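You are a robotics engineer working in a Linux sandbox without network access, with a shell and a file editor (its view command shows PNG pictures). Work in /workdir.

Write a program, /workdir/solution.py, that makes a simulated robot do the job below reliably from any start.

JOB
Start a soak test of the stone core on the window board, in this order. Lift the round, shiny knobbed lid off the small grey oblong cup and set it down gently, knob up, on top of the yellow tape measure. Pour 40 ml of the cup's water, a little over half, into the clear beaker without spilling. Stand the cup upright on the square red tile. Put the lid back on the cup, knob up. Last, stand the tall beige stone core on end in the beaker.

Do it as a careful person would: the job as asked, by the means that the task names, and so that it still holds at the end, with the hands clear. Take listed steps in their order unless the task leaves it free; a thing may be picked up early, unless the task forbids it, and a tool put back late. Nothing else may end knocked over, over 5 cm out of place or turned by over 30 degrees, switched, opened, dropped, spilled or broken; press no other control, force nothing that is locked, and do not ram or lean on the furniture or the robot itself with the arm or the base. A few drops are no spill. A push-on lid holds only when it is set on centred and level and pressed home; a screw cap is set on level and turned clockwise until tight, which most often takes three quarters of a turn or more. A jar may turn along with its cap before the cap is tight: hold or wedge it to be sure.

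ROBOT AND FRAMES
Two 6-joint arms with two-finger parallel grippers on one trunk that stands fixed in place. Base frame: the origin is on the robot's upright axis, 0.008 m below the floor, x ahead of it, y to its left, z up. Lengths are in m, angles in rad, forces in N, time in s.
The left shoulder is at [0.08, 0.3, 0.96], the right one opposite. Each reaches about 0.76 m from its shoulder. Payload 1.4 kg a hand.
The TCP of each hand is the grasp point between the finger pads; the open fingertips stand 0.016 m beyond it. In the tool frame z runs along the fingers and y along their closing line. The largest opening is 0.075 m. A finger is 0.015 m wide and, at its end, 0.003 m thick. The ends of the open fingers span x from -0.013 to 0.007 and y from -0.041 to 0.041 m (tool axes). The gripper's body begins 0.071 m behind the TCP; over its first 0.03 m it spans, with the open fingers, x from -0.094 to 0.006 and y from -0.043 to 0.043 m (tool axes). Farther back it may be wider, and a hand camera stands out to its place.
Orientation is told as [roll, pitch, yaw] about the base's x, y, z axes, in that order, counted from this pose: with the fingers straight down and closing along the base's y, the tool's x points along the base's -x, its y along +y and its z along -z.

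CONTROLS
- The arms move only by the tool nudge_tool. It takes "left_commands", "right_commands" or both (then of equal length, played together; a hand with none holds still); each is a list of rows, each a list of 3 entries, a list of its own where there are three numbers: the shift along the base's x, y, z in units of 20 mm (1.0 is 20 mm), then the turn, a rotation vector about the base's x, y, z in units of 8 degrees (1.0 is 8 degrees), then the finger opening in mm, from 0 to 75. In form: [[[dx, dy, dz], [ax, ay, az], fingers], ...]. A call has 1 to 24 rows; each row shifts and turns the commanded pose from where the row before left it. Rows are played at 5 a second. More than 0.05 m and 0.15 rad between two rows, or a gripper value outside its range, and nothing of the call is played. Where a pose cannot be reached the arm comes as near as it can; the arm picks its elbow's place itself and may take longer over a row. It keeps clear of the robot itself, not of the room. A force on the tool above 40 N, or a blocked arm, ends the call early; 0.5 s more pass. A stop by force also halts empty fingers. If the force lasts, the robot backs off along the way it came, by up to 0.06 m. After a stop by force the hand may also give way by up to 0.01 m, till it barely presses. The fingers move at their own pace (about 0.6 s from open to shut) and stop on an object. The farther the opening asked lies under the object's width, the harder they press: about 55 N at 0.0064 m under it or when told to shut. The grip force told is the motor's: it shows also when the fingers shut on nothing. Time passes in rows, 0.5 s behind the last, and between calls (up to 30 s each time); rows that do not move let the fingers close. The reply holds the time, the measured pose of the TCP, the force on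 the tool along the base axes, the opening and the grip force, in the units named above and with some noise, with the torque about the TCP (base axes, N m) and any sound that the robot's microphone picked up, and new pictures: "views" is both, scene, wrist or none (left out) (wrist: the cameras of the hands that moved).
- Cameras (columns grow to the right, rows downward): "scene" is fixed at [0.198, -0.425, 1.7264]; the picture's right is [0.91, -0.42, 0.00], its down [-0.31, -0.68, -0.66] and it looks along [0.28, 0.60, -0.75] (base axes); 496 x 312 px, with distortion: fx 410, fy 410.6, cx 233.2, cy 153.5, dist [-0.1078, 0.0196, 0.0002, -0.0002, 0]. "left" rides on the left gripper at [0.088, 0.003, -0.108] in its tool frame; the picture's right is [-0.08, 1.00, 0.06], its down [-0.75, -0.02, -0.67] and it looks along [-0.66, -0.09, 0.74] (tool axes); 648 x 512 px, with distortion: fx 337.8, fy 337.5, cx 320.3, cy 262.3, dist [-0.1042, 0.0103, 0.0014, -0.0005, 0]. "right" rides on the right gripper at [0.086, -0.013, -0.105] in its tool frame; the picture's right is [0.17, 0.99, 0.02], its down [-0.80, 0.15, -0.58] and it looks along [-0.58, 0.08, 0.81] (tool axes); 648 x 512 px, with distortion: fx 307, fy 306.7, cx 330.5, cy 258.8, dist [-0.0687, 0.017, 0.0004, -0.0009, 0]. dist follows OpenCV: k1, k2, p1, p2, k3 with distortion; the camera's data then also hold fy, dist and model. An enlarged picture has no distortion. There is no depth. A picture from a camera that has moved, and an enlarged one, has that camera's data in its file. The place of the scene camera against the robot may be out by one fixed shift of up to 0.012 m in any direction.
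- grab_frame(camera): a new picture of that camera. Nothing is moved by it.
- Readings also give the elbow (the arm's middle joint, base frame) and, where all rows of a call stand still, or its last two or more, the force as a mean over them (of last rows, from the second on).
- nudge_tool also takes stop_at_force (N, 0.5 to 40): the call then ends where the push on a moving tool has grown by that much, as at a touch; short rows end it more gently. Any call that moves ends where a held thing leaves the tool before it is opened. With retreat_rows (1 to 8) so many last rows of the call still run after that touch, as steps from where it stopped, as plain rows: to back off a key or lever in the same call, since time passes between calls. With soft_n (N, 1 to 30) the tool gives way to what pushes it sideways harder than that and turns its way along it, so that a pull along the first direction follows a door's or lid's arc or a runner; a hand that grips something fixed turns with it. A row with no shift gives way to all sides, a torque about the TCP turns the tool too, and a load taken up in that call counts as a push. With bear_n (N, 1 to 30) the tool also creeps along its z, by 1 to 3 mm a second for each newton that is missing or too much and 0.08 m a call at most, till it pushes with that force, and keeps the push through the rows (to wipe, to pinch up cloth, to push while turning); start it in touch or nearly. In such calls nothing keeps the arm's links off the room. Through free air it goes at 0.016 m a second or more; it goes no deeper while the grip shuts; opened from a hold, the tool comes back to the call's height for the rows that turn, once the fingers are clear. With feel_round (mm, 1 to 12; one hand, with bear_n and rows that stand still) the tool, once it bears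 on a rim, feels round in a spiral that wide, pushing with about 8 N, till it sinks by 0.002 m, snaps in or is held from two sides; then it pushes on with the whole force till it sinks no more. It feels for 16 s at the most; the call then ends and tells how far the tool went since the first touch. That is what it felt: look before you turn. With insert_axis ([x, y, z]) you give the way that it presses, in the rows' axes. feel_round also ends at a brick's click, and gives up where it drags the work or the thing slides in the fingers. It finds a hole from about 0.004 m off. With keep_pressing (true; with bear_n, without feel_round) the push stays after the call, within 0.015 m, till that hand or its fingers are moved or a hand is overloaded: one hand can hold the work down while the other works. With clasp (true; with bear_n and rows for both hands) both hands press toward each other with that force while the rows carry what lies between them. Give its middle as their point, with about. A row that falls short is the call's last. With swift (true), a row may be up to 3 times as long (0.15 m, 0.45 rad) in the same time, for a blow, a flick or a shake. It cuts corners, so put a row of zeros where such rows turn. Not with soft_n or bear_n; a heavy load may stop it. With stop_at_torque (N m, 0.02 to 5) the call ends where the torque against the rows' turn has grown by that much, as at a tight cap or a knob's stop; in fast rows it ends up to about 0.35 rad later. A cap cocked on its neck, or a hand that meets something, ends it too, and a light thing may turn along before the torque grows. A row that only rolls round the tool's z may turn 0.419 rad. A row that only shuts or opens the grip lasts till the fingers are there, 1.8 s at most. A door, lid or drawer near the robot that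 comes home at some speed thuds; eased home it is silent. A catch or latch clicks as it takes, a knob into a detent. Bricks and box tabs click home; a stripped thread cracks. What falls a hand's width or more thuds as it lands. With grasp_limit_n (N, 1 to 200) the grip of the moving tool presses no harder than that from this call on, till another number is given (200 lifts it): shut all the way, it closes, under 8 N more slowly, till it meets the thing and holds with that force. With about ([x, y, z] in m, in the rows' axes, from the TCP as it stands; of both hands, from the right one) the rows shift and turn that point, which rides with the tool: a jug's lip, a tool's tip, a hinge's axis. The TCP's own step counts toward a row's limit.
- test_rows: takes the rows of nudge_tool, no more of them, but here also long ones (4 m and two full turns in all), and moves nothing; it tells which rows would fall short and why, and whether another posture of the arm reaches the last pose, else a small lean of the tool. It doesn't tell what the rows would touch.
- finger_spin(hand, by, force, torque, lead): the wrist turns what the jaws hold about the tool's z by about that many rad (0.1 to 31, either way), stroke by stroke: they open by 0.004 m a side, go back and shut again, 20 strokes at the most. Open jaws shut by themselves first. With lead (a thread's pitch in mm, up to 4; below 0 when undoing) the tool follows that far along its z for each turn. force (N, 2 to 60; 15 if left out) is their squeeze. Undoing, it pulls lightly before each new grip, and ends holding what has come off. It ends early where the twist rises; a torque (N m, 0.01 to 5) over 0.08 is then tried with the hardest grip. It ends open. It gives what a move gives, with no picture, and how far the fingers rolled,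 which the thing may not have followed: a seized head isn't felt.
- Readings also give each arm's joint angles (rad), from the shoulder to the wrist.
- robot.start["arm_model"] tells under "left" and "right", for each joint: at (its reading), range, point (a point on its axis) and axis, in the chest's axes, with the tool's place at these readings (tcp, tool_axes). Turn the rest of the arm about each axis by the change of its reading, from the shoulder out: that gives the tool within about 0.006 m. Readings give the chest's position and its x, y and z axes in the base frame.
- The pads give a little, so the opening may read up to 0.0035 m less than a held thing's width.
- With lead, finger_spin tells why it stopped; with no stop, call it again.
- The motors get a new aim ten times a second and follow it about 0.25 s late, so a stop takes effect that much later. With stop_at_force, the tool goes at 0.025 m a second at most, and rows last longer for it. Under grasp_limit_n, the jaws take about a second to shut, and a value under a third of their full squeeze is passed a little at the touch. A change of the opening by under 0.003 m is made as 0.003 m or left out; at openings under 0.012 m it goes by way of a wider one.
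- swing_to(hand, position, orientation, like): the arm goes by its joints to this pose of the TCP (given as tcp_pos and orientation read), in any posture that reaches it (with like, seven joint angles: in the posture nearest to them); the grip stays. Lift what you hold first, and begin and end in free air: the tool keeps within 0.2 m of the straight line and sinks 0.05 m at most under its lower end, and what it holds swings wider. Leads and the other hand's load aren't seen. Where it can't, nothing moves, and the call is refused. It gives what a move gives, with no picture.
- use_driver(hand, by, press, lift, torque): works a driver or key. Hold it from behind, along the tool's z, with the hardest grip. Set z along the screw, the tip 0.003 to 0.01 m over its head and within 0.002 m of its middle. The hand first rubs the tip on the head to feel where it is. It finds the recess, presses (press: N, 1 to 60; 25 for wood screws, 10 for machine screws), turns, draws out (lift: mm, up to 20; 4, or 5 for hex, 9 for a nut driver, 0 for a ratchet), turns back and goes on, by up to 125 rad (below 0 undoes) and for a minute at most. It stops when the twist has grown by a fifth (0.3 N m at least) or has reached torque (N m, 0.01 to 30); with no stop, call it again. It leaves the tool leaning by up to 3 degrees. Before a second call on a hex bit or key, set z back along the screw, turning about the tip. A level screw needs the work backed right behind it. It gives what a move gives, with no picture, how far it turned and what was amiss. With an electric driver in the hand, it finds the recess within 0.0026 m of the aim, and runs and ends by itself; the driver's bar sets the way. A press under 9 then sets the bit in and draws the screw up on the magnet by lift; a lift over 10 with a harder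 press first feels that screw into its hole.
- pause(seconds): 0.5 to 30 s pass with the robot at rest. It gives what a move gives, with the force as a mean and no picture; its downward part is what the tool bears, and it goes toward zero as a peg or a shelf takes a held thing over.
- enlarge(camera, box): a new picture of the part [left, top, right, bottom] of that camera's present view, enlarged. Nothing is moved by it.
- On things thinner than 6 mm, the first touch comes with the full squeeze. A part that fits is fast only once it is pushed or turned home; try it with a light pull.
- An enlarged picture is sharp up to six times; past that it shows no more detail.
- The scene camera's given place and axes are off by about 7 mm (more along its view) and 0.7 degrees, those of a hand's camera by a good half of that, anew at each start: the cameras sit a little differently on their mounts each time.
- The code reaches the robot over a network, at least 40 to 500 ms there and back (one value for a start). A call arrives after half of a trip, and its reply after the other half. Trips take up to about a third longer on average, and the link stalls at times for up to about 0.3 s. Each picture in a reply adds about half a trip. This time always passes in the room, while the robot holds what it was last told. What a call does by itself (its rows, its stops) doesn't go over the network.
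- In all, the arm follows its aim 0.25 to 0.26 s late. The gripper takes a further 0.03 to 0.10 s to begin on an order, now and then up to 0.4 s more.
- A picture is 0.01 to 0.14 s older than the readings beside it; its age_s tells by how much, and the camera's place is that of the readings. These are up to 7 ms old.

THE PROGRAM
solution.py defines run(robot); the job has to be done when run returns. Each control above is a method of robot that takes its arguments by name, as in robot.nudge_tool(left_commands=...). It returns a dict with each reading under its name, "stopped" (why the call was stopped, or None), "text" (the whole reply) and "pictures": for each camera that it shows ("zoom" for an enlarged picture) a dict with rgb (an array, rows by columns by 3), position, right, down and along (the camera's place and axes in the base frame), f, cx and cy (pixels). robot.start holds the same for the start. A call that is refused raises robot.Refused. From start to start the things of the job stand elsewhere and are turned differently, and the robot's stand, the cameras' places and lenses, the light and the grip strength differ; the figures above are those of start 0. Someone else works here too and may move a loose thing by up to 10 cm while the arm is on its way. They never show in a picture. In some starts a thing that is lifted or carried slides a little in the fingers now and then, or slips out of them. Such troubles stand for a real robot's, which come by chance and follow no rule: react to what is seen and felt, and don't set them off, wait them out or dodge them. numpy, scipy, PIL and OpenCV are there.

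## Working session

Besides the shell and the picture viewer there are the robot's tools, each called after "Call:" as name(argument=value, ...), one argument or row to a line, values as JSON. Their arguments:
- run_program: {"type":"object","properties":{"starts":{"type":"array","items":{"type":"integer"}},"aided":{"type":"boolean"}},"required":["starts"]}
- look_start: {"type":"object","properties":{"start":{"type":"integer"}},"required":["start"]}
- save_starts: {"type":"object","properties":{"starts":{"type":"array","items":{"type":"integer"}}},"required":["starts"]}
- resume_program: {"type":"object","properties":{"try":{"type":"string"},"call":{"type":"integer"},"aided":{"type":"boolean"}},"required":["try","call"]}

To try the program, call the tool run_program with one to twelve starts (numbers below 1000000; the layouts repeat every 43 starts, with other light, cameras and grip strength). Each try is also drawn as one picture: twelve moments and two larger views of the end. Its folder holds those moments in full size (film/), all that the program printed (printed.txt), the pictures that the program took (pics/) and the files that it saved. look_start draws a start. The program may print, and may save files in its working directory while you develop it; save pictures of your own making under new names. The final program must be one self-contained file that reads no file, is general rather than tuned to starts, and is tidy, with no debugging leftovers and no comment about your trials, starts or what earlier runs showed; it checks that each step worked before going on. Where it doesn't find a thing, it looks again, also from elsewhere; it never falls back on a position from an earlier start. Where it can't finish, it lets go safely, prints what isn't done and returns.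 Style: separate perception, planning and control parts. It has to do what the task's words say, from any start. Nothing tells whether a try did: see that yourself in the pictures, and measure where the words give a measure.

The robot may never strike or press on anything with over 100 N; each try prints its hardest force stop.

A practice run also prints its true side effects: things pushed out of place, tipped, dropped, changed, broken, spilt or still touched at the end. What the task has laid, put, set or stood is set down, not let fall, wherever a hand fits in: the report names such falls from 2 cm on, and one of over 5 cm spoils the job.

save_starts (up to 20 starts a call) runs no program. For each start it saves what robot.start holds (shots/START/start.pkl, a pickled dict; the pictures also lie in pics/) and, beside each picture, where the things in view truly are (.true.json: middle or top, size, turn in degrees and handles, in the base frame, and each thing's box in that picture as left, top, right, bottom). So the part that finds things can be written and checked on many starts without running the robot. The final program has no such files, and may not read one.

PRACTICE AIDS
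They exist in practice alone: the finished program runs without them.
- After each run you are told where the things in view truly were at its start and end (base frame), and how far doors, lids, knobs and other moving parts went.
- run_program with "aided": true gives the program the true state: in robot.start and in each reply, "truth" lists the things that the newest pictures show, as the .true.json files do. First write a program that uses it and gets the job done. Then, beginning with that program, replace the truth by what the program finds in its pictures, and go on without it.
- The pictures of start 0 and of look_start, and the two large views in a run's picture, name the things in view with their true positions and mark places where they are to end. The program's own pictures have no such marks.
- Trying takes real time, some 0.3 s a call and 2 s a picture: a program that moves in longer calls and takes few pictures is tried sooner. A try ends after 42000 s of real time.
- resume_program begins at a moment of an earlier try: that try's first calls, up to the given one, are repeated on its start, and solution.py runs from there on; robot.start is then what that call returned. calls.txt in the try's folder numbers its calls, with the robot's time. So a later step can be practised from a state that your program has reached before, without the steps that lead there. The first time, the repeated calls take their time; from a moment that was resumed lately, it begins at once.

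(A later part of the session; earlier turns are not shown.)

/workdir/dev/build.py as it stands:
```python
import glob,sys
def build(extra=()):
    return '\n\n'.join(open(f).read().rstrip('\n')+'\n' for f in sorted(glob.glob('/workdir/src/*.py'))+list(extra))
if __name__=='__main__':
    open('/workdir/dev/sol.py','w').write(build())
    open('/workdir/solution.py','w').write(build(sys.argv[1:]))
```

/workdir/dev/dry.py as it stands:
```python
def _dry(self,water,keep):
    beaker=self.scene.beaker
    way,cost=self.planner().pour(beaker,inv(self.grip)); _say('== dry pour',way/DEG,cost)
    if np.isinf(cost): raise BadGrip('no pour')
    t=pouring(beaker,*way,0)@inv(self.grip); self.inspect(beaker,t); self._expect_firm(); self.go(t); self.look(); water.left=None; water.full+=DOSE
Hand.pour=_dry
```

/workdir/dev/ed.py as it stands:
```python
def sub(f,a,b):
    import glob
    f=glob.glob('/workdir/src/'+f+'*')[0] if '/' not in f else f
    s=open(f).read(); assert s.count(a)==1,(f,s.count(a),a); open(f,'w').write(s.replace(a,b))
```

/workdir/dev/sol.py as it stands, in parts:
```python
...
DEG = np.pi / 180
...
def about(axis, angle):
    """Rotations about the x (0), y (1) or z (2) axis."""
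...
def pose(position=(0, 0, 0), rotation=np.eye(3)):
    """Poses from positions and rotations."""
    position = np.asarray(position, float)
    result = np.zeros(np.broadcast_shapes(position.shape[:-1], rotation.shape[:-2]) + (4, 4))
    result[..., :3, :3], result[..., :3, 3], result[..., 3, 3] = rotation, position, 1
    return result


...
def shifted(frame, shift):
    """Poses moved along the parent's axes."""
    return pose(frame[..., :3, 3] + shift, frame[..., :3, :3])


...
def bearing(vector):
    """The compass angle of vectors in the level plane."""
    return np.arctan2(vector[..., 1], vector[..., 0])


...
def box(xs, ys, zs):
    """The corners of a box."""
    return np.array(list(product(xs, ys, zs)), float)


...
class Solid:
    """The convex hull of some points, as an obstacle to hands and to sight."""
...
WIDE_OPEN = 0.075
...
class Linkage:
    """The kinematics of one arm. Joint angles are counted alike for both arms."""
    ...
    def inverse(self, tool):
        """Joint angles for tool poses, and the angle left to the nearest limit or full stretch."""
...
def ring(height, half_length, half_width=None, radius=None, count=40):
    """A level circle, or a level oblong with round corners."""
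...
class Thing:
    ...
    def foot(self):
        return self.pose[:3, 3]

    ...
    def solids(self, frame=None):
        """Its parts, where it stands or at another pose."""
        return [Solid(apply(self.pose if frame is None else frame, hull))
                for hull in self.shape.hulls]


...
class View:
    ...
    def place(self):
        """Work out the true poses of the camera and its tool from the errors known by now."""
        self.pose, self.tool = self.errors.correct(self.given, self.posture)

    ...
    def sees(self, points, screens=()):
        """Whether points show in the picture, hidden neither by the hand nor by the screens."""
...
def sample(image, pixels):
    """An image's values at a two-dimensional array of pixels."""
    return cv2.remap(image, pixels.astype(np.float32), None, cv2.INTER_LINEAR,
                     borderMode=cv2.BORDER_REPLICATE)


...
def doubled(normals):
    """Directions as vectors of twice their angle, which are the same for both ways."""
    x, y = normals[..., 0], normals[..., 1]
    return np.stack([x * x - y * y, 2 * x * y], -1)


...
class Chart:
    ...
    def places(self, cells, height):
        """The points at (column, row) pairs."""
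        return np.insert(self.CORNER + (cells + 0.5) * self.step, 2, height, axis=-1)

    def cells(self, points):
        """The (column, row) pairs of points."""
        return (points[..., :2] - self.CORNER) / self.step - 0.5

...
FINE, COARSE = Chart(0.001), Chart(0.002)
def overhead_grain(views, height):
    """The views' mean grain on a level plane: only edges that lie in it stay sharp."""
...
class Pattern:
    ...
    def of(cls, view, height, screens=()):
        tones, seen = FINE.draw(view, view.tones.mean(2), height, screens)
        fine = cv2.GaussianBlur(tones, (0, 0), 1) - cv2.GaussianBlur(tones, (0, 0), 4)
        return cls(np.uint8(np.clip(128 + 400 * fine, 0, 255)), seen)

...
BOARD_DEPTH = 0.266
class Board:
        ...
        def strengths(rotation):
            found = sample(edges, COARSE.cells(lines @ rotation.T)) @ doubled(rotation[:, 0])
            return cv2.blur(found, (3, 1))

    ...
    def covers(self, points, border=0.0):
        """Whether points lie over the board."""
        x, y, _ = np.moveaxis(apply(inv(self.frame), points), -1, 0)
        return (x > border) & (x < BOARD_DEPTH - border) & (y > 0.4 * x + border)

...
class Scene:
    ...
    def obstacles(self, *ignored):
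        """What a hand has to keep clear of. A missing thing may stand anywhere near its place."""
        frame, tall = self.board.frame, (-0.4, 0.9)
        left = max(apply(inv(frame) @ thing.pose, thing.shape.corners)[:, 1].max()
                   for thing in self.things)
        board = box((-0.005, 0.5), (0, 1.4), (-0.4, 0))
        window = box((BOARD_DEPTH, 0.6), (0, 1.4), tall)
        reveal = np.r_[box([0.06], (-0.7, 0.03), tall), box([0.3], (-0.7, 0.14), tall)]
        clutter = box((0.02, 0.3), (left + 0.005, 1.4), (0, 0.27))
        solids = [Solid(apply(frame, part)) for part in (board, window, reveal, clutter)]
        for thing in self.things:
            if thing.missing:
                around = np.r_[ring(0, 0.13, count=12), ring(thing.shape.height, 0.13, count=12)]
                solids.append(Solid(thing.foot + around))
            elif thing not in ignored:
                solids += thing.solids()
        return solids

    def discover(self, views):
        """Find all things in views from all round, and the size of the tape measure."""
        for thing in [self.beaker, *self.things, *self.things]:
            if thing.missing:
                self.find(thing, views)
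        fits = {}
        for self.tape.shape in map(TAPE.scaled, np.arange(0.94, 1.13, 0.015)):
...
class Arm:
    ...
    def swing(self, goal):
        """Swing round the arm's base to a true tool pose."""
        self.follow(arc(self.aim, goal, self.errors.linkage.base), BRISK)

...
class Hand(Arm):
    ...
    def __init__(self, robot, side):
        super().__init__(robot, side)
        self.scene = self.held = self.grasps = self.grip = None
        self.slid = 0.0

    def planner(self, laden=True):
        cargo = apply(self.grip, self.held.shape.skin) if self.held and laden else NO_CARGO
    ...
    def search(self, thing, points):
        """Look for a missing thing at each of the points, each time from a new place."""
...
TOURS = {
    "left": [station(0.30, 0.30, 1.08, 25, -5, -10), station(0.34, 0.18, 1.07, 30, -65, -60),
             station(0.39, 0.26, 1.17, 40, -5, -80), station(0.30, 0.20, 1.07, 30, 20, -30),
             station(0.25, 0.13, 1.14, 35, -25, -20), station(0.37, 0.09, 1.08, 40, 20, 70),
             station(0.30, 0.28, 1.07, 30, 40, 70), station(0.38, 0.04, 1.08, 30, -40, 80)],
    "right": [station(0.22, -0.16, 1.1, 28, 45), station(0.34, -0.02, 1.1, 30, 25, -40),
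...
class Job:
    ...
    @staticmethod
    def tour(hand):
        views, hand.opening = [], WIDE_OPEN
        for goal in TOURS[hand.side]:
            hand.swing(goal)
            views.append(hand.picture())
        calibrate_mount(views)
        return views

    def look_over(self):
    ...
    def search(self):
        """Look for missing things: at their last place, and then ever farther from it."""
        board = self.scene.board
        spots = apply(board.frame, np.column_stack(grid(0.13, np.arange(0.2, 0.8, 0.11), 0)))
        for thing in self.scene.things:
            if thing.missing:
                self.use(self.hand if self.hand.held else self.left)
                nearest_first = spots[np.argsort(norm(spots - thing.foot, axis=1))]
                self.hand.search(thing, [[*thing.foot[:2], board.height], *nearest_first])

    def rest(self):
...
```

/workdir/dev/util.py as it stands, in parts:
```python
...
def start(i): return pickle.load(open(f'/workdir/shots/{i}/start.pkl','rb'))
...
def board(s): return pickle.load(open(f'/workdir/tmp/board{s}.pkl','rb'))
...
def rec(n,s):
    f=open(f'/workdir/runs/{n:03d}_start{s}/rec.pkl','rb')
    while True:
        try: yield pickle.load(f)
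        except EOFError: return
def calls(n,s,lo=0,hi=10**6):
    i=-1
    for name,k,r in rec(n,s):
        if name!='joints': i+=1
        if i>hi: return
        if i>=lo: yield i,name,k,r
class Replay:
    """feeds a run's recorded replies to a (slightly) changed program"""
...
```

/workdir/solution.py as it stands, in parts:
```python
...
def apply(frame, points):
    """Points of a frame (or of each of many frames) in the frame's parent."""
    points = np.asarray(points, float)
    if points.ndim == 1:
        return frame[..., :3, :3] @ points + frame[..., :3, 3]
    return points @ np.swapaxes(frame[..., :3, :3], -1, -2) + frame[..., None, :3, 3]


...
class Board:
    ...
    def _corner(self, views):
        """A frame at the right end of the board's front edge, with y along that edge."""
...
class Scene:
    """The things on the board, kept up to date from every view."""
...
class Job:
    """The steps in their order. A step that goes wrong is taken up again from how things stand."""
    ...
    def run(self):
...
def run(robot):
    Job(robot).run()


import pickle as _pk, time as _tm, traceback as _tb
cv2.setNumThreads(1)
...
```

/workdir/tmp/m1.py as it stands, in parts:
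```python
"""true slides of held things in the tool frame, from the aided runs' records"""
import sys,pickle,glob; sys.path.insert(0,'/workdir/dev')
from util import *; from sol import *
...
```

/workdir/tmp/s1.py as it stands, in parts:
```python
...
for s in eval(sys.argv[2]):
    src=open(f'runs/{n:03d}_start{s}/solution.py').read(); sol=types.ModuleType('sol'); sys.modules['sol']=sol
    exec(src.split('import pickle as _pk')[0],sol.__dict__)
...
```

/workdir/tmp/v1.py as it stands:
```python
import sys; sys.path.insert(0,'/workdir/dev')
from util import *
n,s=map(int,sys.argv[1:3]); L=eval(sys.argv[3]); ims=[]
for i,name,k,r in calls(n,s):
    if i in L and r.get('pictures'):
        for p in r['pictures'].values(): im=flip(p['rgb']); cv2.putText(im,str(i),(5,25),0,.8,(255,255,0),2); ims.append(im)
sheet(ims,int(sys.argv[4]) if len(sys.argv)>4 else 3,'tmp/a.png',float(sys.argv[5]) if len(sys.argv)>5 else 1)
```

View /workdir/tmp/a.png

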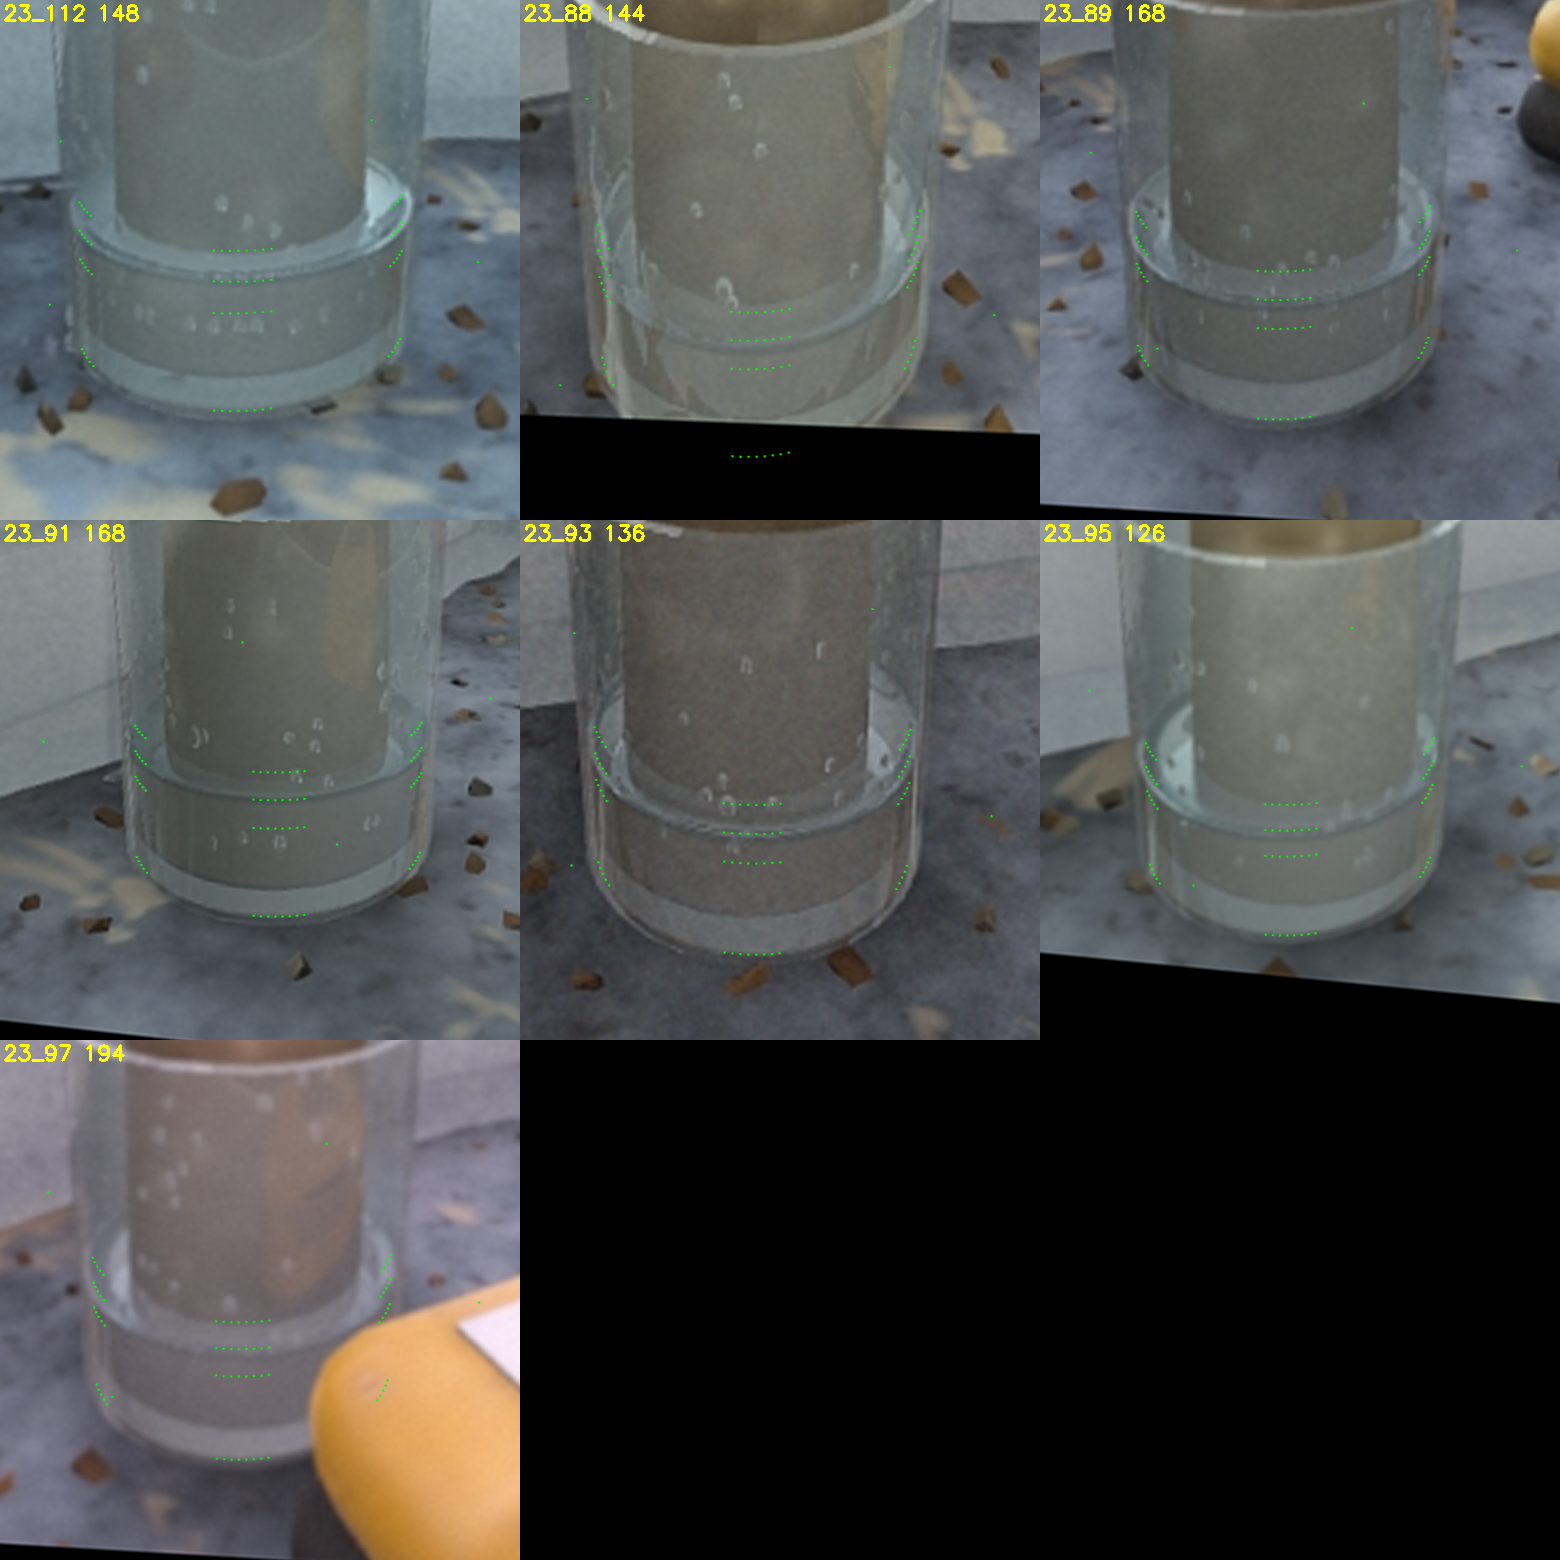

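```bash
cd /workdir && cat tmp/f1.py tmp/f2.py; ls tmp/*.pkl | sed 's/[0-9_]*\.pkl//' | sort | uniq -c; python3 tmp/v1.py 24 113 '[5,7,9,11,13,15,17,19]' 4 .6
```

```text
# cache the surveys of all recorded runs: (views, Board, truth)
import sys,glob,re,pickle,os; sys.path.insert(0,'dev')
import numpy as np, cv2; cv2.setNumThreads(1)
import util, sol
from sol import *
for d in sorted(glob.glob('runs/*/rec.pkl')):
    n,s=map(int,re.findall(r'(\d+)_start(\d+)',d)[0])
    if n<13 or os.path.exists(f'tmp/sv_{n}_{s}.pkl'): continue
    R=util.Replay(n,s); j=Job(R)
    try:
        if j.left.aim[2,3]<1: j.right.fold(RESTS["right"]); j.left.move(station(0.29, 0.3, 1.06, 18, 0), BRISK)
        views=j.tour(j.left); B=Board(views,.85)
    except Exception as e: print(n,s,'fail',repr(e)); continue
    for v in views: v.__dict__.pop('tones',None)
    pickle.dump((views,B),open(f'tmp/sv_{n}_{s}.pkl','wb')); print(n,s)
import sys,glob,re,pickle,os; sys.path.insert(0,'dev')
import numpy as np, cv2; cv2.setNumThreads(1)
import util, sol
from sol import *
files=sys.argv[1:] or sorted(glob.glob('tmp/sv_*.pkl'))+sorted(glob.glob('tmp/board*.pkl'))
for f in files:
    s=int(re.findall(r'(\d+)\.pkl',f)[0]); views,B=pickle.load(open(f,'rb')); T=util.true_things(s)
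    S=Scene(B); out=[]
    def find(self,thing,views):
        fitter = self._fitter(thing, views)
        area = self.board.covers(COARSE.plane(self.board.height), 0.005)
        fits = [fitter.refine(frame) for foot in self._footings(thing) for frame in spot(thing.shape, views, foot, area, 3)]
        P=T[thing.name.split()[0].upper()][1]
        good=[f for f in fits if norm(f.pose[:3,3]-P[:3,3])<.025]; bad=[f for f in fits if norm(f.pose[:3,3]-P[:3,3])>=.025]
        w=lambda L:'%d/%d/%d'%tuple(100*x for x in max([(f.support,f.score,f.shown) for f in L] or [(0,0,0)]))
        out.append('%s %s vs %s'%(thing.name[:4],w(good),w(bad)))
        if thing is self.lid: K=self._fitter(replace(thing,shape=KNOB),views); out.append('knob %s vs %s'%(w([K.refine(f.pose) for f in good if f.support>.6]),w([K.refine(f.pose) for f in bad if f.support>.6])))
        return real(self,thing,views)
    real=Scene.find; Scene.find=find; S.discover(views); Scene.find=real
    print(f[4:-4],' | '.join(out),[t.name for t in S.things if t.missing or norm(t.foot-T[t.name.split()[0].upper()][1][:3,3])>.025])
      1 tmp/J
      1 tmp/R
      1 tmp/T
      3 tmp/allposes
     10 tmp/board
      1 tmp/cups
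     10 tmp/found
      1 tmp/links
      3 tmp/poses
      1 tmp/right
      1 tmp/route
     10 tmp/scene
      6 tmp/sv
      1 tmp/tapes
      1 tmp/track
     10 tmp/true
     44 tmp/ups
```

View /workdir/tmp/a.png

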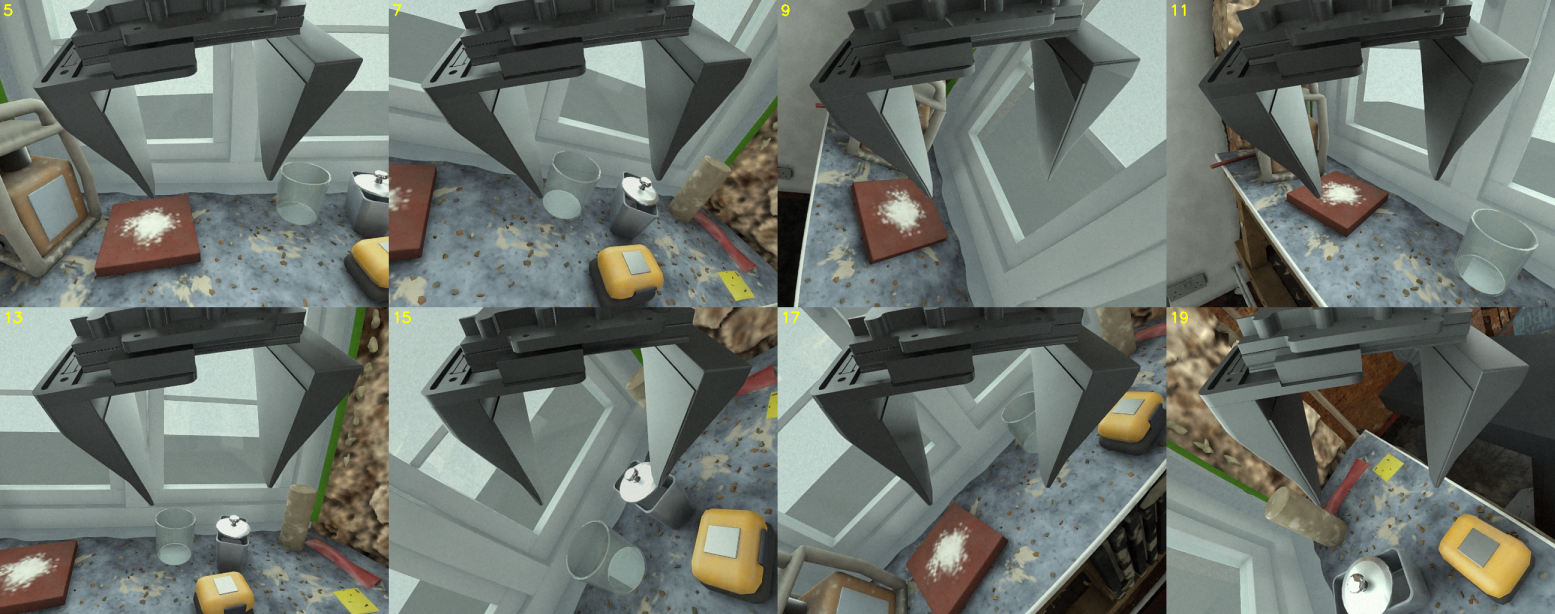

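```bash
cd /workdir && cat > tmp/f3.py <<'E'
"""cache the first survey of each recorded run, by replaying it with its own code"""
import sys,types,glob,re,os; sys.path.insert(0,'/workdir/dev')
from util import *
cv2.setNumThreads(1)
class Stop(BaseException): pass
for d in sorted(glob.glob('runs/*/rec.pkl'))[int(sys.argv[1])::2]:
    n,s=map(int,re.findall(r'(\d+)_start(\d+)',d)[0])
    if n<14 or n in(15,18,19) or os.path.exists(f'tmp/sv_{n}_{s}.pkl'): continue
    src=open(f'runs/{n:03d}_start{s}/solution.py').read(); sol=types.ModuleType('sol'); sys.modules['sol']=sol
    exec(src.split('import pickle as _pk')[0],sol.__dict__)
    def disc(self,views):
        for v in views: v.__dict__.pop('tones',None)
        pickle.dump((views,self.board),open(f'tmp/sv_{n}_{s}.pkl','wb')); raise Stop
    sol.Scene.discover=disc
    try: sol.Job(Replay(n,s)).run()
    except Stop: pass
    except Exception as e: print(n,s,repr(e))
E
cat > tmp/f4.py <<'E'
import sys,glob,re,pickle; sys.path.insert(0,'dev')
import util; from sol import *
cv2.setNumThreads(1)
rows=[]
for f in sorted(glob.glob('tmp/sv_*.pkl')):
    n,s=map(int,re.findall(r'\d+',f)); views,B=pickle.load(open(f,'rb'))
    T={}
    for i,name,k,r in util.calls(n,s,0,22):
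        for t in r.get('truth') or []: T[t['name']]=t
    F=B._corner(views) if len(sys.argv)>1 else B.frame
    c=T.get('yellow card'); l=T.get('laser level')
    rows.append('%d_%d %s %s'%(n,s,c and np.int32(1000*apply(inv(F),np.array(c['centre'])))[:2],l and np.int32(1000*apply(inv(F),np.array(l['centre'])))[:2]))
for k in range(0,len(rows),4): print(*['%-32s'%r for r in rows[k:k+4]])
E
export OMP_NUM_THREADS=1; (python3 tmp/f3.py 0 & python3 tmp/f3.py 1; wait); python3 tmp/f4.py
```

```text
Trouble: the right arm stopped: stopped in row 3 (right hand): the force on the tool passed its limit at 40 N (the readings are from after the stop); the commanded pose is now the measured one
Trouble: the right arm stopped: a pose was out of reach
Trouble: the right arm stopped: a pose was out of reach
Trouble: the right arm stopped: a pose was out of reach
Trouble: the right arm stopped: a pose was out of reach
Trouble: the right arm stopped: a pose was out of reach
Trouble: the right arm stopped: a pose was out of reach
Trouble: the right arm stopped: a pose was out of reach
Trouble: the right arm stopped: a pose was out of reach
NOT done: find the things
NOT done: set the lid on the tape measure
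NOT done: pour 40 ml into the beaker and stand the cup on the tile
NOT done: put the lid back on the cup
NOT done: stand the core in the beaker
NOT done: check that all still stands in its place
13_17 [ 42 167] [137 934]        13_2 [ 40 162] [127 928]         13_26 [ 62 163] [152 930]        13_29 [ 50 156] [148 921]       
13_3 [ 59 159] [144 927]         13_9 [ 45 156] [141 922]         14_17 [ 42 167] [137 934]        14_2 [ 42 162] [129 928]        
14_26 [ 60 159] [150 926]        14_29 [ 49 159] [143 925]        14_3 [ 59 163] [144 931]         14_8 [ 36 156] [132 922]        
14_9 [ 45 156] [141 922]         16_11 [ 53 155] [155 921]        16_12 [ 25 159] [133 924]        16_27 [ 50 160] [146 926]       
16_29 [ 50 156] [148 921]        16_32 [ 59 169] [139 936]        16_5 [ 58 158] [151 925]         16_6 [ 34 149] [140 914]        
16_9 [ 45 156] [141 922]         17_0 [ 37 163] [135 929]         17_1 [ 38 155] [135 921]         17_10 [ 49 161] [140 928]       
17_14 [ 31 167] [121 935]        17_4 [ 33 165] [117 933]         17_6 [ 34 153] [140 918]         20_15 [ 53 154] [147 920]       
20_16 [ 49 155] [137 923]        20_18 [ 48 155] [133 923]        20_20 [ 39 165] [124 933]        20_22 [ 36 168] [121 935]       
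20_24 [ 54 157] [147 923]        20_57 [ 33 163] [123 931]        21_21 [ 31 157] [125 924]        21_25 [ 59 160] [145 927]       
21_28 [ 51 168] None             21_30 [ 42 156] [138 922]        21_31 [ 48 158] [143 925]        21_56 [ 43 160] [133 926]       
21_62 [ 63 169] [142 938]        21_66 [ 52 149] [154 914]        23_112 [ 60 157] [154 924]       23_88 [ 42 162] [129 928]       
23_89 [ 59 159] [144 927]        23_91 [ 58 162] [151 929]        23_93 [ 39 156] [128 923]        23_94 [ 38 154] [138 920]       
23_95 [ 45 156] [141 922]        23_97 [ 54 150] [152 916]        24_103 [ 40 163] [135 930]       24_109 [ 51 146] [157 911]      
24_113 [  48 -287] [144 478]     24_115 [ 48 156] [146 921]       24_118 [ 60 171] [136 939]       24_131 [ 39 160] [130 926]      
24_137 [ 38 156] [134 922]       24_98 [ 25 147] [133 912]       
```

```bash
cd /workdir && cat > tmp/f5.py <<'E'
import sys,glob,re,pickle; sys.path.insert(0,'dev')
import util; from sol import *
cv2.setNumThreads(1)
rows=[]
for f in sorted(glob.glob('tmp/sv_*.pkl'))[6:]:
    n,s=map(int,re.findall(r'\d+',f)); views,B=pickle.load(open(f,'rb')); F=B.frame
    if s==113: F=F@pose([0,-.447,0])
    ys=np.arange(-.2,.85,.004); P=apply(F,np.c_[0*ys,ys,0*ys])
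    e=overhead_grain(views,B.height)
    found=np.mean([sample(e,COARSE.cells(P+d*F[:3,0])[None])[0]@doubled(F[:3,0]) for d in(-.002,0,.002)],0)
    cnt=sum(v.sees(P)*1. for v in views)
    g=np.clip(found*(cnt+.5)/np.maximum(cnt,1),0,1)
    im=np.zeros((14,len(ys),3),np.uint8); im[:9]=np.where(cnt[:,None]>0,255*g[:,None],[0,0,160]); im[9:13,:,1]=np.minimum(cnt*60,255); im[:,50]=[255,0,0]
    im=cv2.resize(im,None,fx=3,fy=1,interpolation=0); im=np.hstack([np.zeros((14,60,3),np.uint8),im]); cv2.putText(im,'%d_%d'%(n,s),(0,11),0,.4,(255,255,0)); rows.append(im)
cv2.imwrite('tmp/a.png',np.vstack(rows)[...,::-1])
E
OMP_NUM_THREADS=1 python3 tmp/f5.py
```

```text
(no output)
```

View /workdir/tmp/a.png

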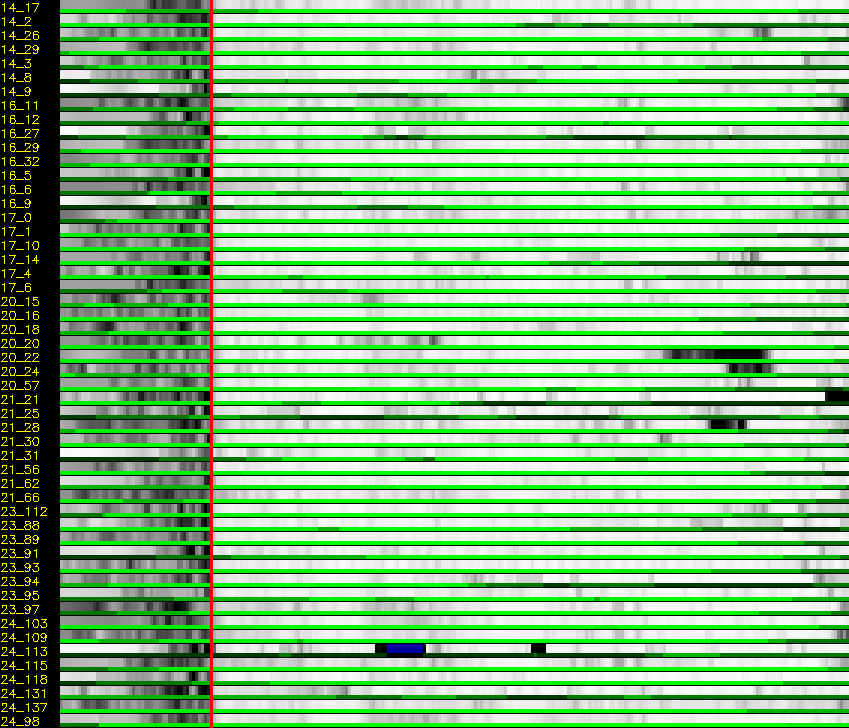

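```bash
cd /workdir && cat dev/ed.py && python3 - <<'E'
import sys; sys.path.insert(0,'dev')
from ed import sub
sub('35','''def overhead_grain(views, height):
    """The views' mean grain on a level plane: only edges that lie in it stay sharp."""
    total, count = 0, 0.5
''','''def overhead_grain(views, height, doubt=0.5):
    """The views' mean grain on a level plane: only edges that lie in it stay sharp.

    The doubt weakens it where few views show the plane; where none does, it is zero.
    """
    total, count = 0, doubt
''')
sub('35','''            return cv2.blur(found, (3, 1))

        rotation = max(about(2, np.arange(-15, 15, 0.3) * DEG),
                       key=lambda each: strengths(each).sum(0).max())
        found = strengths(rotation)
        front = found.sum(0).argmax()
        end = np.cumsum(found[:, front] - 0.6).argmin()
        return pose(rotation @ lines[end, front], rotation)
''','''            return cv2.blur(found, (3, 1)).sum(0)

        rotation = max(about(2, np.arange(-15, 15, 0.3) * DEG),
                       key=lambda each: strengths(each).max())
        front = lines[ys < 0, strengths(rotation).argmax()] @ rotation.T
        found = sample(overhead_grain(views, self.height, 0.001), COARSE.cells(front[None]))[0]
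        # The edge begins behind a stretch that is in view and shows none.
        evidence = np.cumsum((found @ doubled(rotation[:, 0]) - 0.75) * found.any(1))
        stretch = 15
        end = stretch + (2 * evidence[stretch:] - evidence[:-stretch]).argmin()
        return pose(front[end], rotation)
''')
E
python3 dev/build.py dev/spy.py dev/dry.py
cat > tmp/f6.py <<'E'
import sys,glob,re,pickle; sys.path.insert(0,'dev')
import util,sol; from sol import *
cv2.setNumThreads(1)
cs=np.cumsum; L=[]
def spy(x,*a,**k): r=cs(x,*a,**k); L.append(r); return r
np.cumsum=spy; rows=[]; FR=[]
for f in sorted(glob.glob('tmp/sv_*.pkl'))[6:]:
    n,s=map(int,re.findall(r'\d+',f)); views,B=pickle.load(open(f,'rb')); F=B._corner(views); e=L[-1]; sc=2*e[15:]-e[:-15]; k=sc.argmin(); i=np.arange(len(sc))
    rows.append('%d_%d d%d k%d m%.1f/%.1f'%(n,s,1000*(inv(B.frame)@F)[1,3],k,np.r_[sc[i<k-7],99].min()-sc[k],sc[i>k+7].min()-sc[k])); FR.append([*F[:2,3],bearing(F[:3,0])/DEG,F[:3,3]@F[:3,0],F[:3,3]@F[:3,1]])
for k in range(0,len(rows),6): print(*['%-26s'%r for r in rows[k:k+6]])
print(np.percentile(FR,[0,10,50,90,100],axis=0).round(3))
E
OMP_NUM_THREADS=1 python3 tmp/f6.py
```

```text
def sub(f,a,b):
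    import glob
    f=glob.glob('/workdir/src/'+f+'*')[0] if '/' not in f else f
    s=open(f).read(); assert s.count(a)==1,(f,s.count(a),a); open(f,'w').write(s.replace(a,b))
14_17 d-12 k26 m4.1/4.2    14_2 d-3 k38 m6.1/6.0      14_26 d-4 k48 m3.8/4.6     14_29 d-12 k30 m2.7/2.8    14_3 d-3 k36 m3.2/4.5      14_8 d-4 k47 m3.6/6.0     
14_9 d0 k33 m3.7/3.1       16_11 d-4 k26 m2.9/4.9     16_12 d-12 k25 m6.2/2.0    16_27 d0 k29 m8.2/4.5      16_29 d-12 k30 m3.1/3.1    16_32 d0 k37 m3.8/5.6     
16_5 d0 k42 m7.4/5.3       16_6 d-3 k27 m1.8/3.8      16_9 d0 k33 m4.3/3.1       17_0 d0 k36 m3.4/4.6       17_1 d0 k34 m3.3/5.7       17_10 d0 k35 m3.0/5.6     
17_14 d0 k27 m2.8/4.8      17_4 d0 k46 m5.3/6.5       17_6 d-4 k26 m2.4/4.7      20_15 d-4 k32 m3.4/4.7     20_16 d-4 k43 m3.0/4.5     20_18 d-3 k34 m2.0/6.2    
20_20 d-8 k45 m1.6/4.3     20_22 d0 k38 m0.8/3.9      20_24 d-24 k43 m0.5/1.0    20_57 d0 k28 m2.8/4.8      21_21 d0 k48 m5.6/6.0      21_25 d0 k32 m5.4/5.8     
21_28 d0 k28 m4.4/5.3      21_30 d0 k30 m4.9/4.3      21_31 d0 k26 m3.6/4.0      21_56 d-3 k34 m3.2/4.0     21_62 d0 k30 m1.4/5.0      21_66 d-8 k45 m3.0/2.9    
23_112 d-4 k48 m3.7/4.7    23_88 d-3 k38 m5.9/6.3     23_89 d-4 k37 m2.8/4.8     23_91 d0 k41 m9.6/6.2      23_93 d-3 k40 m4.3/3.2     23_94 d-3 k47 m4.5/4.8    
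23_95 d0 k33 m0.6/2.8      23_97 d-28 k22 m8.2/2.3    24_103 d-8 k28 m4.2/4.1    24_109 d-4 k46 m3.0/2.4    24_113 d-444 k30 m14.2/6.6 24_115 d-8 k31 m3.6/3.5   
24_118 d0 k37 m4.1/4.1     24_131 d-4 k38 m5.0/7.6    24_137 d-3 k47 m2.7/5.2    24_98 d-4 k30 m3.5/5.4    
[[ 0.276 -0.374 -6.3    0.288 -0.352]
 [ 0.285 -0.349 -4.5    0.302 -0.336]
 [ 0.365 -0.297 -1.35   0.358 -0.304]
 [ 0.492 -0.238  6.24   0.495 -0.252]
 [ 0.532 -0.224  7.2    0.508 -0.248]]
```

```bash
cd /workdir && sed -i 's/doubled(rotation\[:, 0\]) - 0.75)/doubled(rotation[:, 0]) - 0.8)/' src/35_board.py && python3 dev/build.py dev/spy.py dev/dry.py && OMP_NUM_THREADS=1 python3 tmp/f6.py | head -9 | sed 's/ k[0-9]*//g; s/  */ /g' &
cd /workdir && sleep 3; cat > tmp/f7.py <<'E'
# coverage of the board's front edge and of the things by the tour, for all mounts x all layouts
import sys,glob,re,pickle; sys.path.insert(0,'dev')
import util,sol; from sol import *
cv2.setNumThreads(1); np.set_printoptions(precision=2,suppress=True,linewidth=200)
D=[pickle.load(open(f,'rb')) for f in sorted(glob.glob('tmp/sv_*.pkl'))[6:]]
ys=np.arange(-.06,.7,.02)
for dist in(.27,.29,.33):
  for yaw in(-7,0,7):
    F=pose(rotation=about(2,yaw*DEG))@pose([dist,-.35,.872]); P=apply(F,np.c_[0*ys-.008,ys,0*ys])
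    C=np.array([sum(v.sees(P)*1 for v in V) for V,B in D])
    print(dist,yaw,'corner seen %.2f'%(C[:,:7].min(1)>0).mean(),'edge share min %.2f med %.2f'%((C>0).mean(1).min(),np.median((C>0).mean(1))))
print('mount pitch',np.percentile([np.degrees(np.arccos((inv(V[0].tool)@V[0].pose)[2,2])) for V,B in D],[0,10,50,90,100]),'f',np.percentile([V[0].lens.focal[0] for V,B in D],[0,50,100]))
E
OMP_NUM_THREADS=1 python3 tmp/f7.py; wait
```

```text
0.27 -7 corner seen 1.00 edge share min 0.63 med 0.87
0.27 0 corner seen 1.00 edge share min 0.55 med 0.93
0.27 7 corner seen 1.00 edge share min 0.50 med 0.97
0.29 -7 corner seen 1.00 edge share min 0.74 med 1.00
0.29 0 corner seen 1.00 edge share min 0.68 med 1.00
0.29 7 corner seen 1.00 edge share min 0.58 med 1.00
0.33 -7 corner seen 1.00 edge share min 0.92 med 1.00
0.33 0 corner seen 1.00 edge share min 0.89 med 1.00
0.33 7 corner seen 1.00 edge share min 0.84 med 1.00
mount pitch [32.81 34.1  37.54 42.24 42.79] f [265.5  315.65 390.2 ]
14_17 d-12 m4.5/3.8 14_2 d-3 m6.5/5.6 14_26 d-4 m4.2/4.2 14_29 d-12 m3.1/2.4 14_3 d-3 m3.6/4.1 14_8 d-4 m4.0/5.6 
14_9 d0 m5.1/2.7 16_11 d-4 m3.3/4.5 16_12 d-12 m6.6/1.6 16_27 d0 m8.6/4.1 16_29 d-12 m3.5/2.7 16_32 d0 m4.2/5.2 
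16_5 d0 m7.8/4.9 16_6 d-3 m2.2/3.4 16_9 d0 m5.6/2.7 17_0 d0 m3.8/4.2 17_1 d0 m3.7/5.3 17_10 d0 m3.4/5.2 
17_14 d0 m3.2/4.4 17_4 d0 m5.7/6.1 17_6 d-4 m2.8/4.3 20_15 d-4 m3.8/4.3 20_16 d-4 m3.4/4.1 20_18 d-3 m2.4/5.8 
20_20 d-4 m1.4/4.7 20_22 d0 m1.2/3.5 20_24 d-24 m0.9/0.6 20_57 d0 m3.2/4.4 21_21 d0 m6.0/5.6 21_25 d0 m5.8/5.4 
21_28 d0 m4.8/4.9 21_30 d3 m4.6/4.7 21_31 d0 m4.0/3.6 21_56 d-3 m3.6/3.6 21_62 d0 m1.8/4.6 21_66 d-4 m3.0/3.1 
23_112 d-4 m4.1/4.3 23_88 d-3 m6.3/5.9 23_89 d-4 m3.2/4.4 23_91 d0 m10.0/5.8 23_93 d0 m5.1/3.4 23_94 d0 m4.1/5.2 
23_95 d0 m1.3/2.4 23_97 d-28 m8.6/1.9 24_103 d-8 m4.6/3.7 24_109 d-4 m3.4/2.0 24_113 d-444 m14.6/6.2 24_115 d-4 m3.4/3.7 
24_118 d0 m4.7/3.7 24_131 d-4 m5.4/7.2 24_137 d0 m2.6/5.4 24_98 d0 m3.1/5.6 
```

```bash
cd /workdir && python3 - <<'E'
import sys; sys.path.insert(0,'dev')
from ed import sub
sub('40','''        for thing in self.things:
            if thing.missing:
                around = np.r_[ring(0, 0.13, count=12), ring(thing.shape.height, 0.13, count=12)]
                solids.append(Solid(thing.foot + around))
            elif thing not in ignored:
                solids += thing.solids()
        return solids
''','''        for thing in self.things:
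            if thing.missing:
                solids.append(self._whereabouts(thing))
            elif thing not in ignored:
                solids += thing.solids()
        return solids

    def _whereabouts(self, thing):
        """Where a missing thing may stand: near its last place, or without one all over."""
        heights = 0, thing.shape.height
        if thing.foot.any():
            return Solid(thing.foot + np.vstack([ring(z, 0.13, count=12) for z in heights]))
        return Solid(apply(self.board.frame, box((0, BOARD_DEPTH), (0, 1.4), heights)))
''')
sub('40','"""What a hand has to keep clear of. A missing thing may stand anywhere near its place."""','"""What a hand has to keep clear of."""')
sub('90','''    def tour(hand):
        views, hand.opening = [], WIDE_OPEN
        for goal in TOURS[hand.side]:
            hand.swing(goal)
''','''    def tour(hand):
        """Views of the board from all round; those of a repeated tour are from other places."""
        views, hand.opening = [], WIDE_OPEN
        shift = hand.tours % 3 * np.array([-0.015, 0, 0.012])
        hand.tours += 1
        for goal in TOURS[hand.side]:
            hand.swing(shifted(goal, shift))
''')
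sub('75','''        self.slid = 0.0

    def planner''','''        self.slid, self.tours = 0.0, 0

    def planner''')
sub('90','''                nearest_first = spots[np.argsort(norm(spots - thing.foot, axis=1))]
                self.hand.search(thing, [[*thing.foot[:2], board.height], *nearest_first])
''','''                points = np.r_[[[*thing.foot[:2], board.height]],
                               spots[np.argsort(norm(spots - thing.foot, axis=1))]]
                self.hand.search(thing, points[board.covers(points)])
''')
E
python3 dev/build.py dev/spy.py dev/dry.py; python3 - <<'E'
import sys; sys.path.insert(0,'dev')
from util import *; from sol import *
for side in TOURS:
    L=Linkage(start(0),side)
    for k in range(3): print(side,k,L.inverse(shifted(np.array(TOURS[side]),k*np.array([-.015,0,.012])))[1].round(2))
E
grep -B22 -A42 "STOPPED" runs/024_start115/trace.txt | grep -v "align\|>>" | cut -c1-165; echo; grep -B5 "TROUBLE in take" runs/024_start118/trace.txt | cut -c1-170
```

```text
left 0 [0.22 0.23 0.31 0.22 0.17 0.16 0.15 0.42]
left 1 [0.16 0.18 0.25 0.14 0.09 0.09 0.08 0.39]
left 2 [0.09 0.14 0.18 0.07 0.02 0.02 0.01 0.34]
right 0 [0.16 0.21 0.11 0.14]
right 1 [0.1  0.15 0.06 0.11]
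right 2 [ 0.04  0.08 -0.01  0.08]
[61 108s]    look +lid 75/70 [ 6.9  5.  -0.4] +cup 100/77 [ 1.  -0.2  0. ] +tape 100/73 [ 2.7  2.5 -1.3] +core 51/96 [1.8 0.4 0.1]
[61 108s]      vs truth lid [ 4 -5 -1] cup [ 6 -6 -2] tape [ 6 -5 -2] core [ 5 -6 -2]
[62 111s]    mv l 9 at [603 -96 931] err [ 0.2 -0.1  4.3] [-0.3 -0.2  0.2] open 75.1
[63 111s]    look +lid 55/49 [ 0.8 -0.8  0.2] +cup 100/84 [-0.7 -0.7  0. ] +tape 58/49 [5.4 2.7 0.7] +core 37/97 [ 0.8 -0.1  0. ]
[63 111s]      vs truth lid [ 5 -6 -1] cup [ 5 -7 -2] tape [10 -4  0] core [ 6 -6 -2]
[64 112s]    mv l 1 at [603 -96 930] err [-0.3  0.7 -4.6] [ 0.2  0.5 -0.1] open 75.1
[65 113s]    mv l 1 at [603 -96 930] err [ 0.9  0.4 -3.1] [0.2 0.2 0.1] open 75.1
[66 114s]    mv l 1 at [603 -96 930] err [-0.   1.  -1.6] [-0.  -0.1 -0.1] open 75.1
[67 115s]    mv l 1 at [603 -96 930] err [-0.6  1.6 -2.6] [ 0.5  0.5 -0.1] open 58.6
[68 116s]    mv l 1 at [603 -96 930] err [0.6 0.7 1.3] [ 0.3 -0.  -0.1] open 58.6
[69 118s]    mv l 5 at [603 -96 955] err [ 1.9  0.7 -0.3] [-0.  -0.2  0.2] open 58.6
[70 118s]    look H:cup 96/90 [ 0.3 -1.3 -2.5][ 1.2  0.4 -0.2] +lid 57/52 [1.4 0.2 0.6] +tape 59/83 [-1.5  0.3 -0.3] +core 53/98 [1.6 0.2 0.2]
[70 118s]      vs truth lid [ 6 -7  0] tape [ 8 -4 -1] core [ 6 -6 -2] cup [ 6 -6 -2] tilt 0.7/1
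[71 121s]    mv l 6 at [603 -96 992] err [2.1 0.2 3.5] [-0.3 -0.4  0. ] open 58.6
[72 121s]    look H:cup 96/90 [ 0.6 -1.2 -2.7][ 1.1  0.8 -0.2] +lid 60/63 [-2.4 -1.3 -0.4] +core 71/98 [ 0.3 -0.5 -0.4]
[72 121s]      vs truth lid [ 4 -7 -1] core [ 6 -7 -3] cup [ 7 -7 -3] tilt 0.9/1
[73 123s] !! STOPPED stopped in row 7 (left hand): the held thing left the tool; the commanded pose is now the measured one ['time_s: 123.4', 'stopped in row 7 (left
[73 123s] !! TROUBLE in inspect the left arm stopped: stopped in row 7 (left hand): the held thing left the tool; the commanded pose is now the measured one
[73 123s] !! TROUBLE in pour the left arm stopped: stopped in row 7 (left hand): the held thing left the tool; the commanded pose is now the measured one
[74 125s]    mv l 1 at [ 578  -77 1054] err [-0.2 -0.8  1.1] [-0.1 -0.1  0. ] open 74.0
[75 127s]    mv l 8 at [ 515  -55 1075] err [ 0.6 -1.2 -5.4] [ 0.7  0.5 -0. ] open 74.0
[76 130s]    mv l 6 at [ 504  -17 1064] err [-0.3  0.8  0.7] [-0.3 -0.2  0.2] open 74.0
[77 130s]    look +lid 100/75 [-1.1  2.1 -0.3] .tape 21/92 [-3.9 -2.9 -0.2] +core 91/93 [-0.5  0.4 -0.2]
[77 130s]      vs truth lid [ 4 -6 -1] cup [ 5 -7 -3] core [ 6 -7 -2]
[78 130s]    look +lid 100/77 [ 0.1  0.  -0.4] +cup 89/90 [-0.1  0.2 -0.4] .tape 21/92 [-3.9 -2.9 -0.1] +core 91/93 [-0.1  0.1 -0.1]
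[78 130s]      vs truth lid [ 4 -6 -1] cup [ 4 -7 -3] core [ 6 -6 -2]
[79 130s]    look +lid 100/77 [-0.2  0.1 -0.2] +cup 89/88 [ 0.2 -0.2 -0.6] .tape 21/92 [-4.  -2.8 -0.1] +core 91/93 [-0.1  0.  -0.1]
[79 130s]      vs truth lid [ 4 -6 -1] cup [ 5 -7 -3] core [ 6 -6 -2]
[80 136s]    mv l 4 at [ 489  -13 1043] err [ 0.5 -1.2 -2.2] [ 0.3  0.4 -0.1] open 74.0
[81 136s]    look +lid 100/77 [-0.3  0.1  0.3] +cup 89/91 [ 0.3 -0.5 -0.5] +tape 38/97 [-4.7 -2.5 -0.5] +core 75/82 [ 0.6  0.  -0.4] .beak 21/84 [ 1.4 -0.  -0.4]
[81 136s]      vs truth lid [ 4 -6 -1] cup [ 5 -8 -3] tape [ 4 -7 -2] core [ 6 -6 -3]
[82 138s]    mv l 4 at [ 496  -31 1063] err [-0.1  0.2 -0.4] [0.1 0.1 0.1] open 74.0
[83 138s]    look +lid 100/74 [ 0.1 -0.5 -0.1] +cup 89/92 [-0.3  0.4 -0.7] .tape 27/95 [-0.5  1.1 -0. ] +core 89/90 [-0.1 -0.  -0.2]
[83 138s]      vs truth lid [ 4 -6 -1] cup [ 5 -7 -3] core [ 6 -6 -2]
[84 141s]    mv l 6 at [ 495   72 1012] err [-1.3 -1.4 -2.7] [ 0.4  0.5 -0.1] open 74.0
[85 141s]    look +lid 100/79 [-0.5  1.1  0.3] +cup 84/78 [ 0.4 -0.7 -0.2] +tape 45/70 [-1.   1.7 -0. ] +core 83/96 [ 2.  -1.3 -0.7] +beak 100/82 [-0.3 -1.   0.3] +t
[85 141s]      vs truth lid [ 4 -6 -1] cup [ 5 -8 -2] tape [ 3 -6 -1] core [ 6 -7 -3] beak [ 5 -6 -2] tile [ 7 -5 -2]
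[86 144s]    mv l 7 at [ 469  226 1000] err [ 0.4 -0.8 -0.7] [0.2 0.3 0.1] open 74.0
[87 144s]    look +lid 76/64 [-0.6  0.6  0.1] +tape 31/80 [-0.4  1.7 -0.1] +core 100/93 [ 1.8 -1.3 -1. ] +beak 100/86 [-0.7 -0.   0.7] +tile 100/99 [-0.3  0.2  0.1]
[87 144s]      vs truth lid [ 4 -6 -1] tape [ 3 -6 -1] core [ 6 -7 -3] beak [ 5 -6 -1] tile [ 7 -5 -2]
[87 144s] == move left cup to tile pitch 70 cost 26.6
[88 149s]    mv l 14 at [ 494 -107  954] err [-0.8  0.7  2.2] [-0.3 -0.   0.1] open 74.0
[89 149s]    look +lid 77/70 [ 2.3 -0.6  0.5] +cup 100/76 [3.3 0.1 0.6] +tape 100/81 [9.4 6.3 0.8] +core 31/95 [1.2 1.5 0.2] +beak 100/68 [0.3 1.2 0.9] +tile 68/73 [
[89 149s]      vs truth lid [ 5 -7 -1] cup [ 6 -8 -2] tape [ 4 -5  0] core [ 6 -7 -3] beak [ 4 -6 -1] tile [ 7 -5 -1]
[90 152s]    mv l 9 at [558 -88 931] err [-0.2  0.2  4.6] [-0.3 -0.4  0.1] open 74.0
[91 152s]    look +lid 69/69 [2.5 2.1 0. ] +cup 100/91 [-0.6  1.3  0.2] +tape 65/60 [ 5.3  4.2 -0.2] +beak 46/62 [-3.6 -4.1  0.5] .tile 29/20 [-6.8  3.7 -0.4]
[91 152s]      vs truth lid [ 6 -6 -1] cup [ 5 -7 -2] tape [ 5 -4 -1] beak [ 3 -5 -1]
[92 154s]    mv l 1 at [558 -87 930] err [-0.1  0.5 -0.5] [0.  0.3 0. ] open 74.0
[93 155s]    mv l 1 at [558 -87 930] err [-0.6  0.9  0.3] [0.1 0.2 0.1] open 59.1

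[53 86s] >> right take cup cpu 15
[54 90s]    mv r 10 at [477  -7 989] err [ 0. -0.  4.] [ 0.3 -0.5  0.1] open 75.0
[55 90s]      align True [ 3.4 -0.3 -0.4] [0.3 0.1 0. ]
[55 90s]    look +cup 100/97 [-4.6 -3.1  2.9] +core 64/87 [-5.4 -4.9  0.5] +beak 73/77 [-0.4 -0.4  3.4] .tile 26/86 [10.9 10.9  0.2]
[55 90s]      vs truth cup [-14 -15   6] core [-18 -17   4] beak [ -8 -11   7]
[55 90s] !! TROUBLE in take there is no room for the hand at the cup
```

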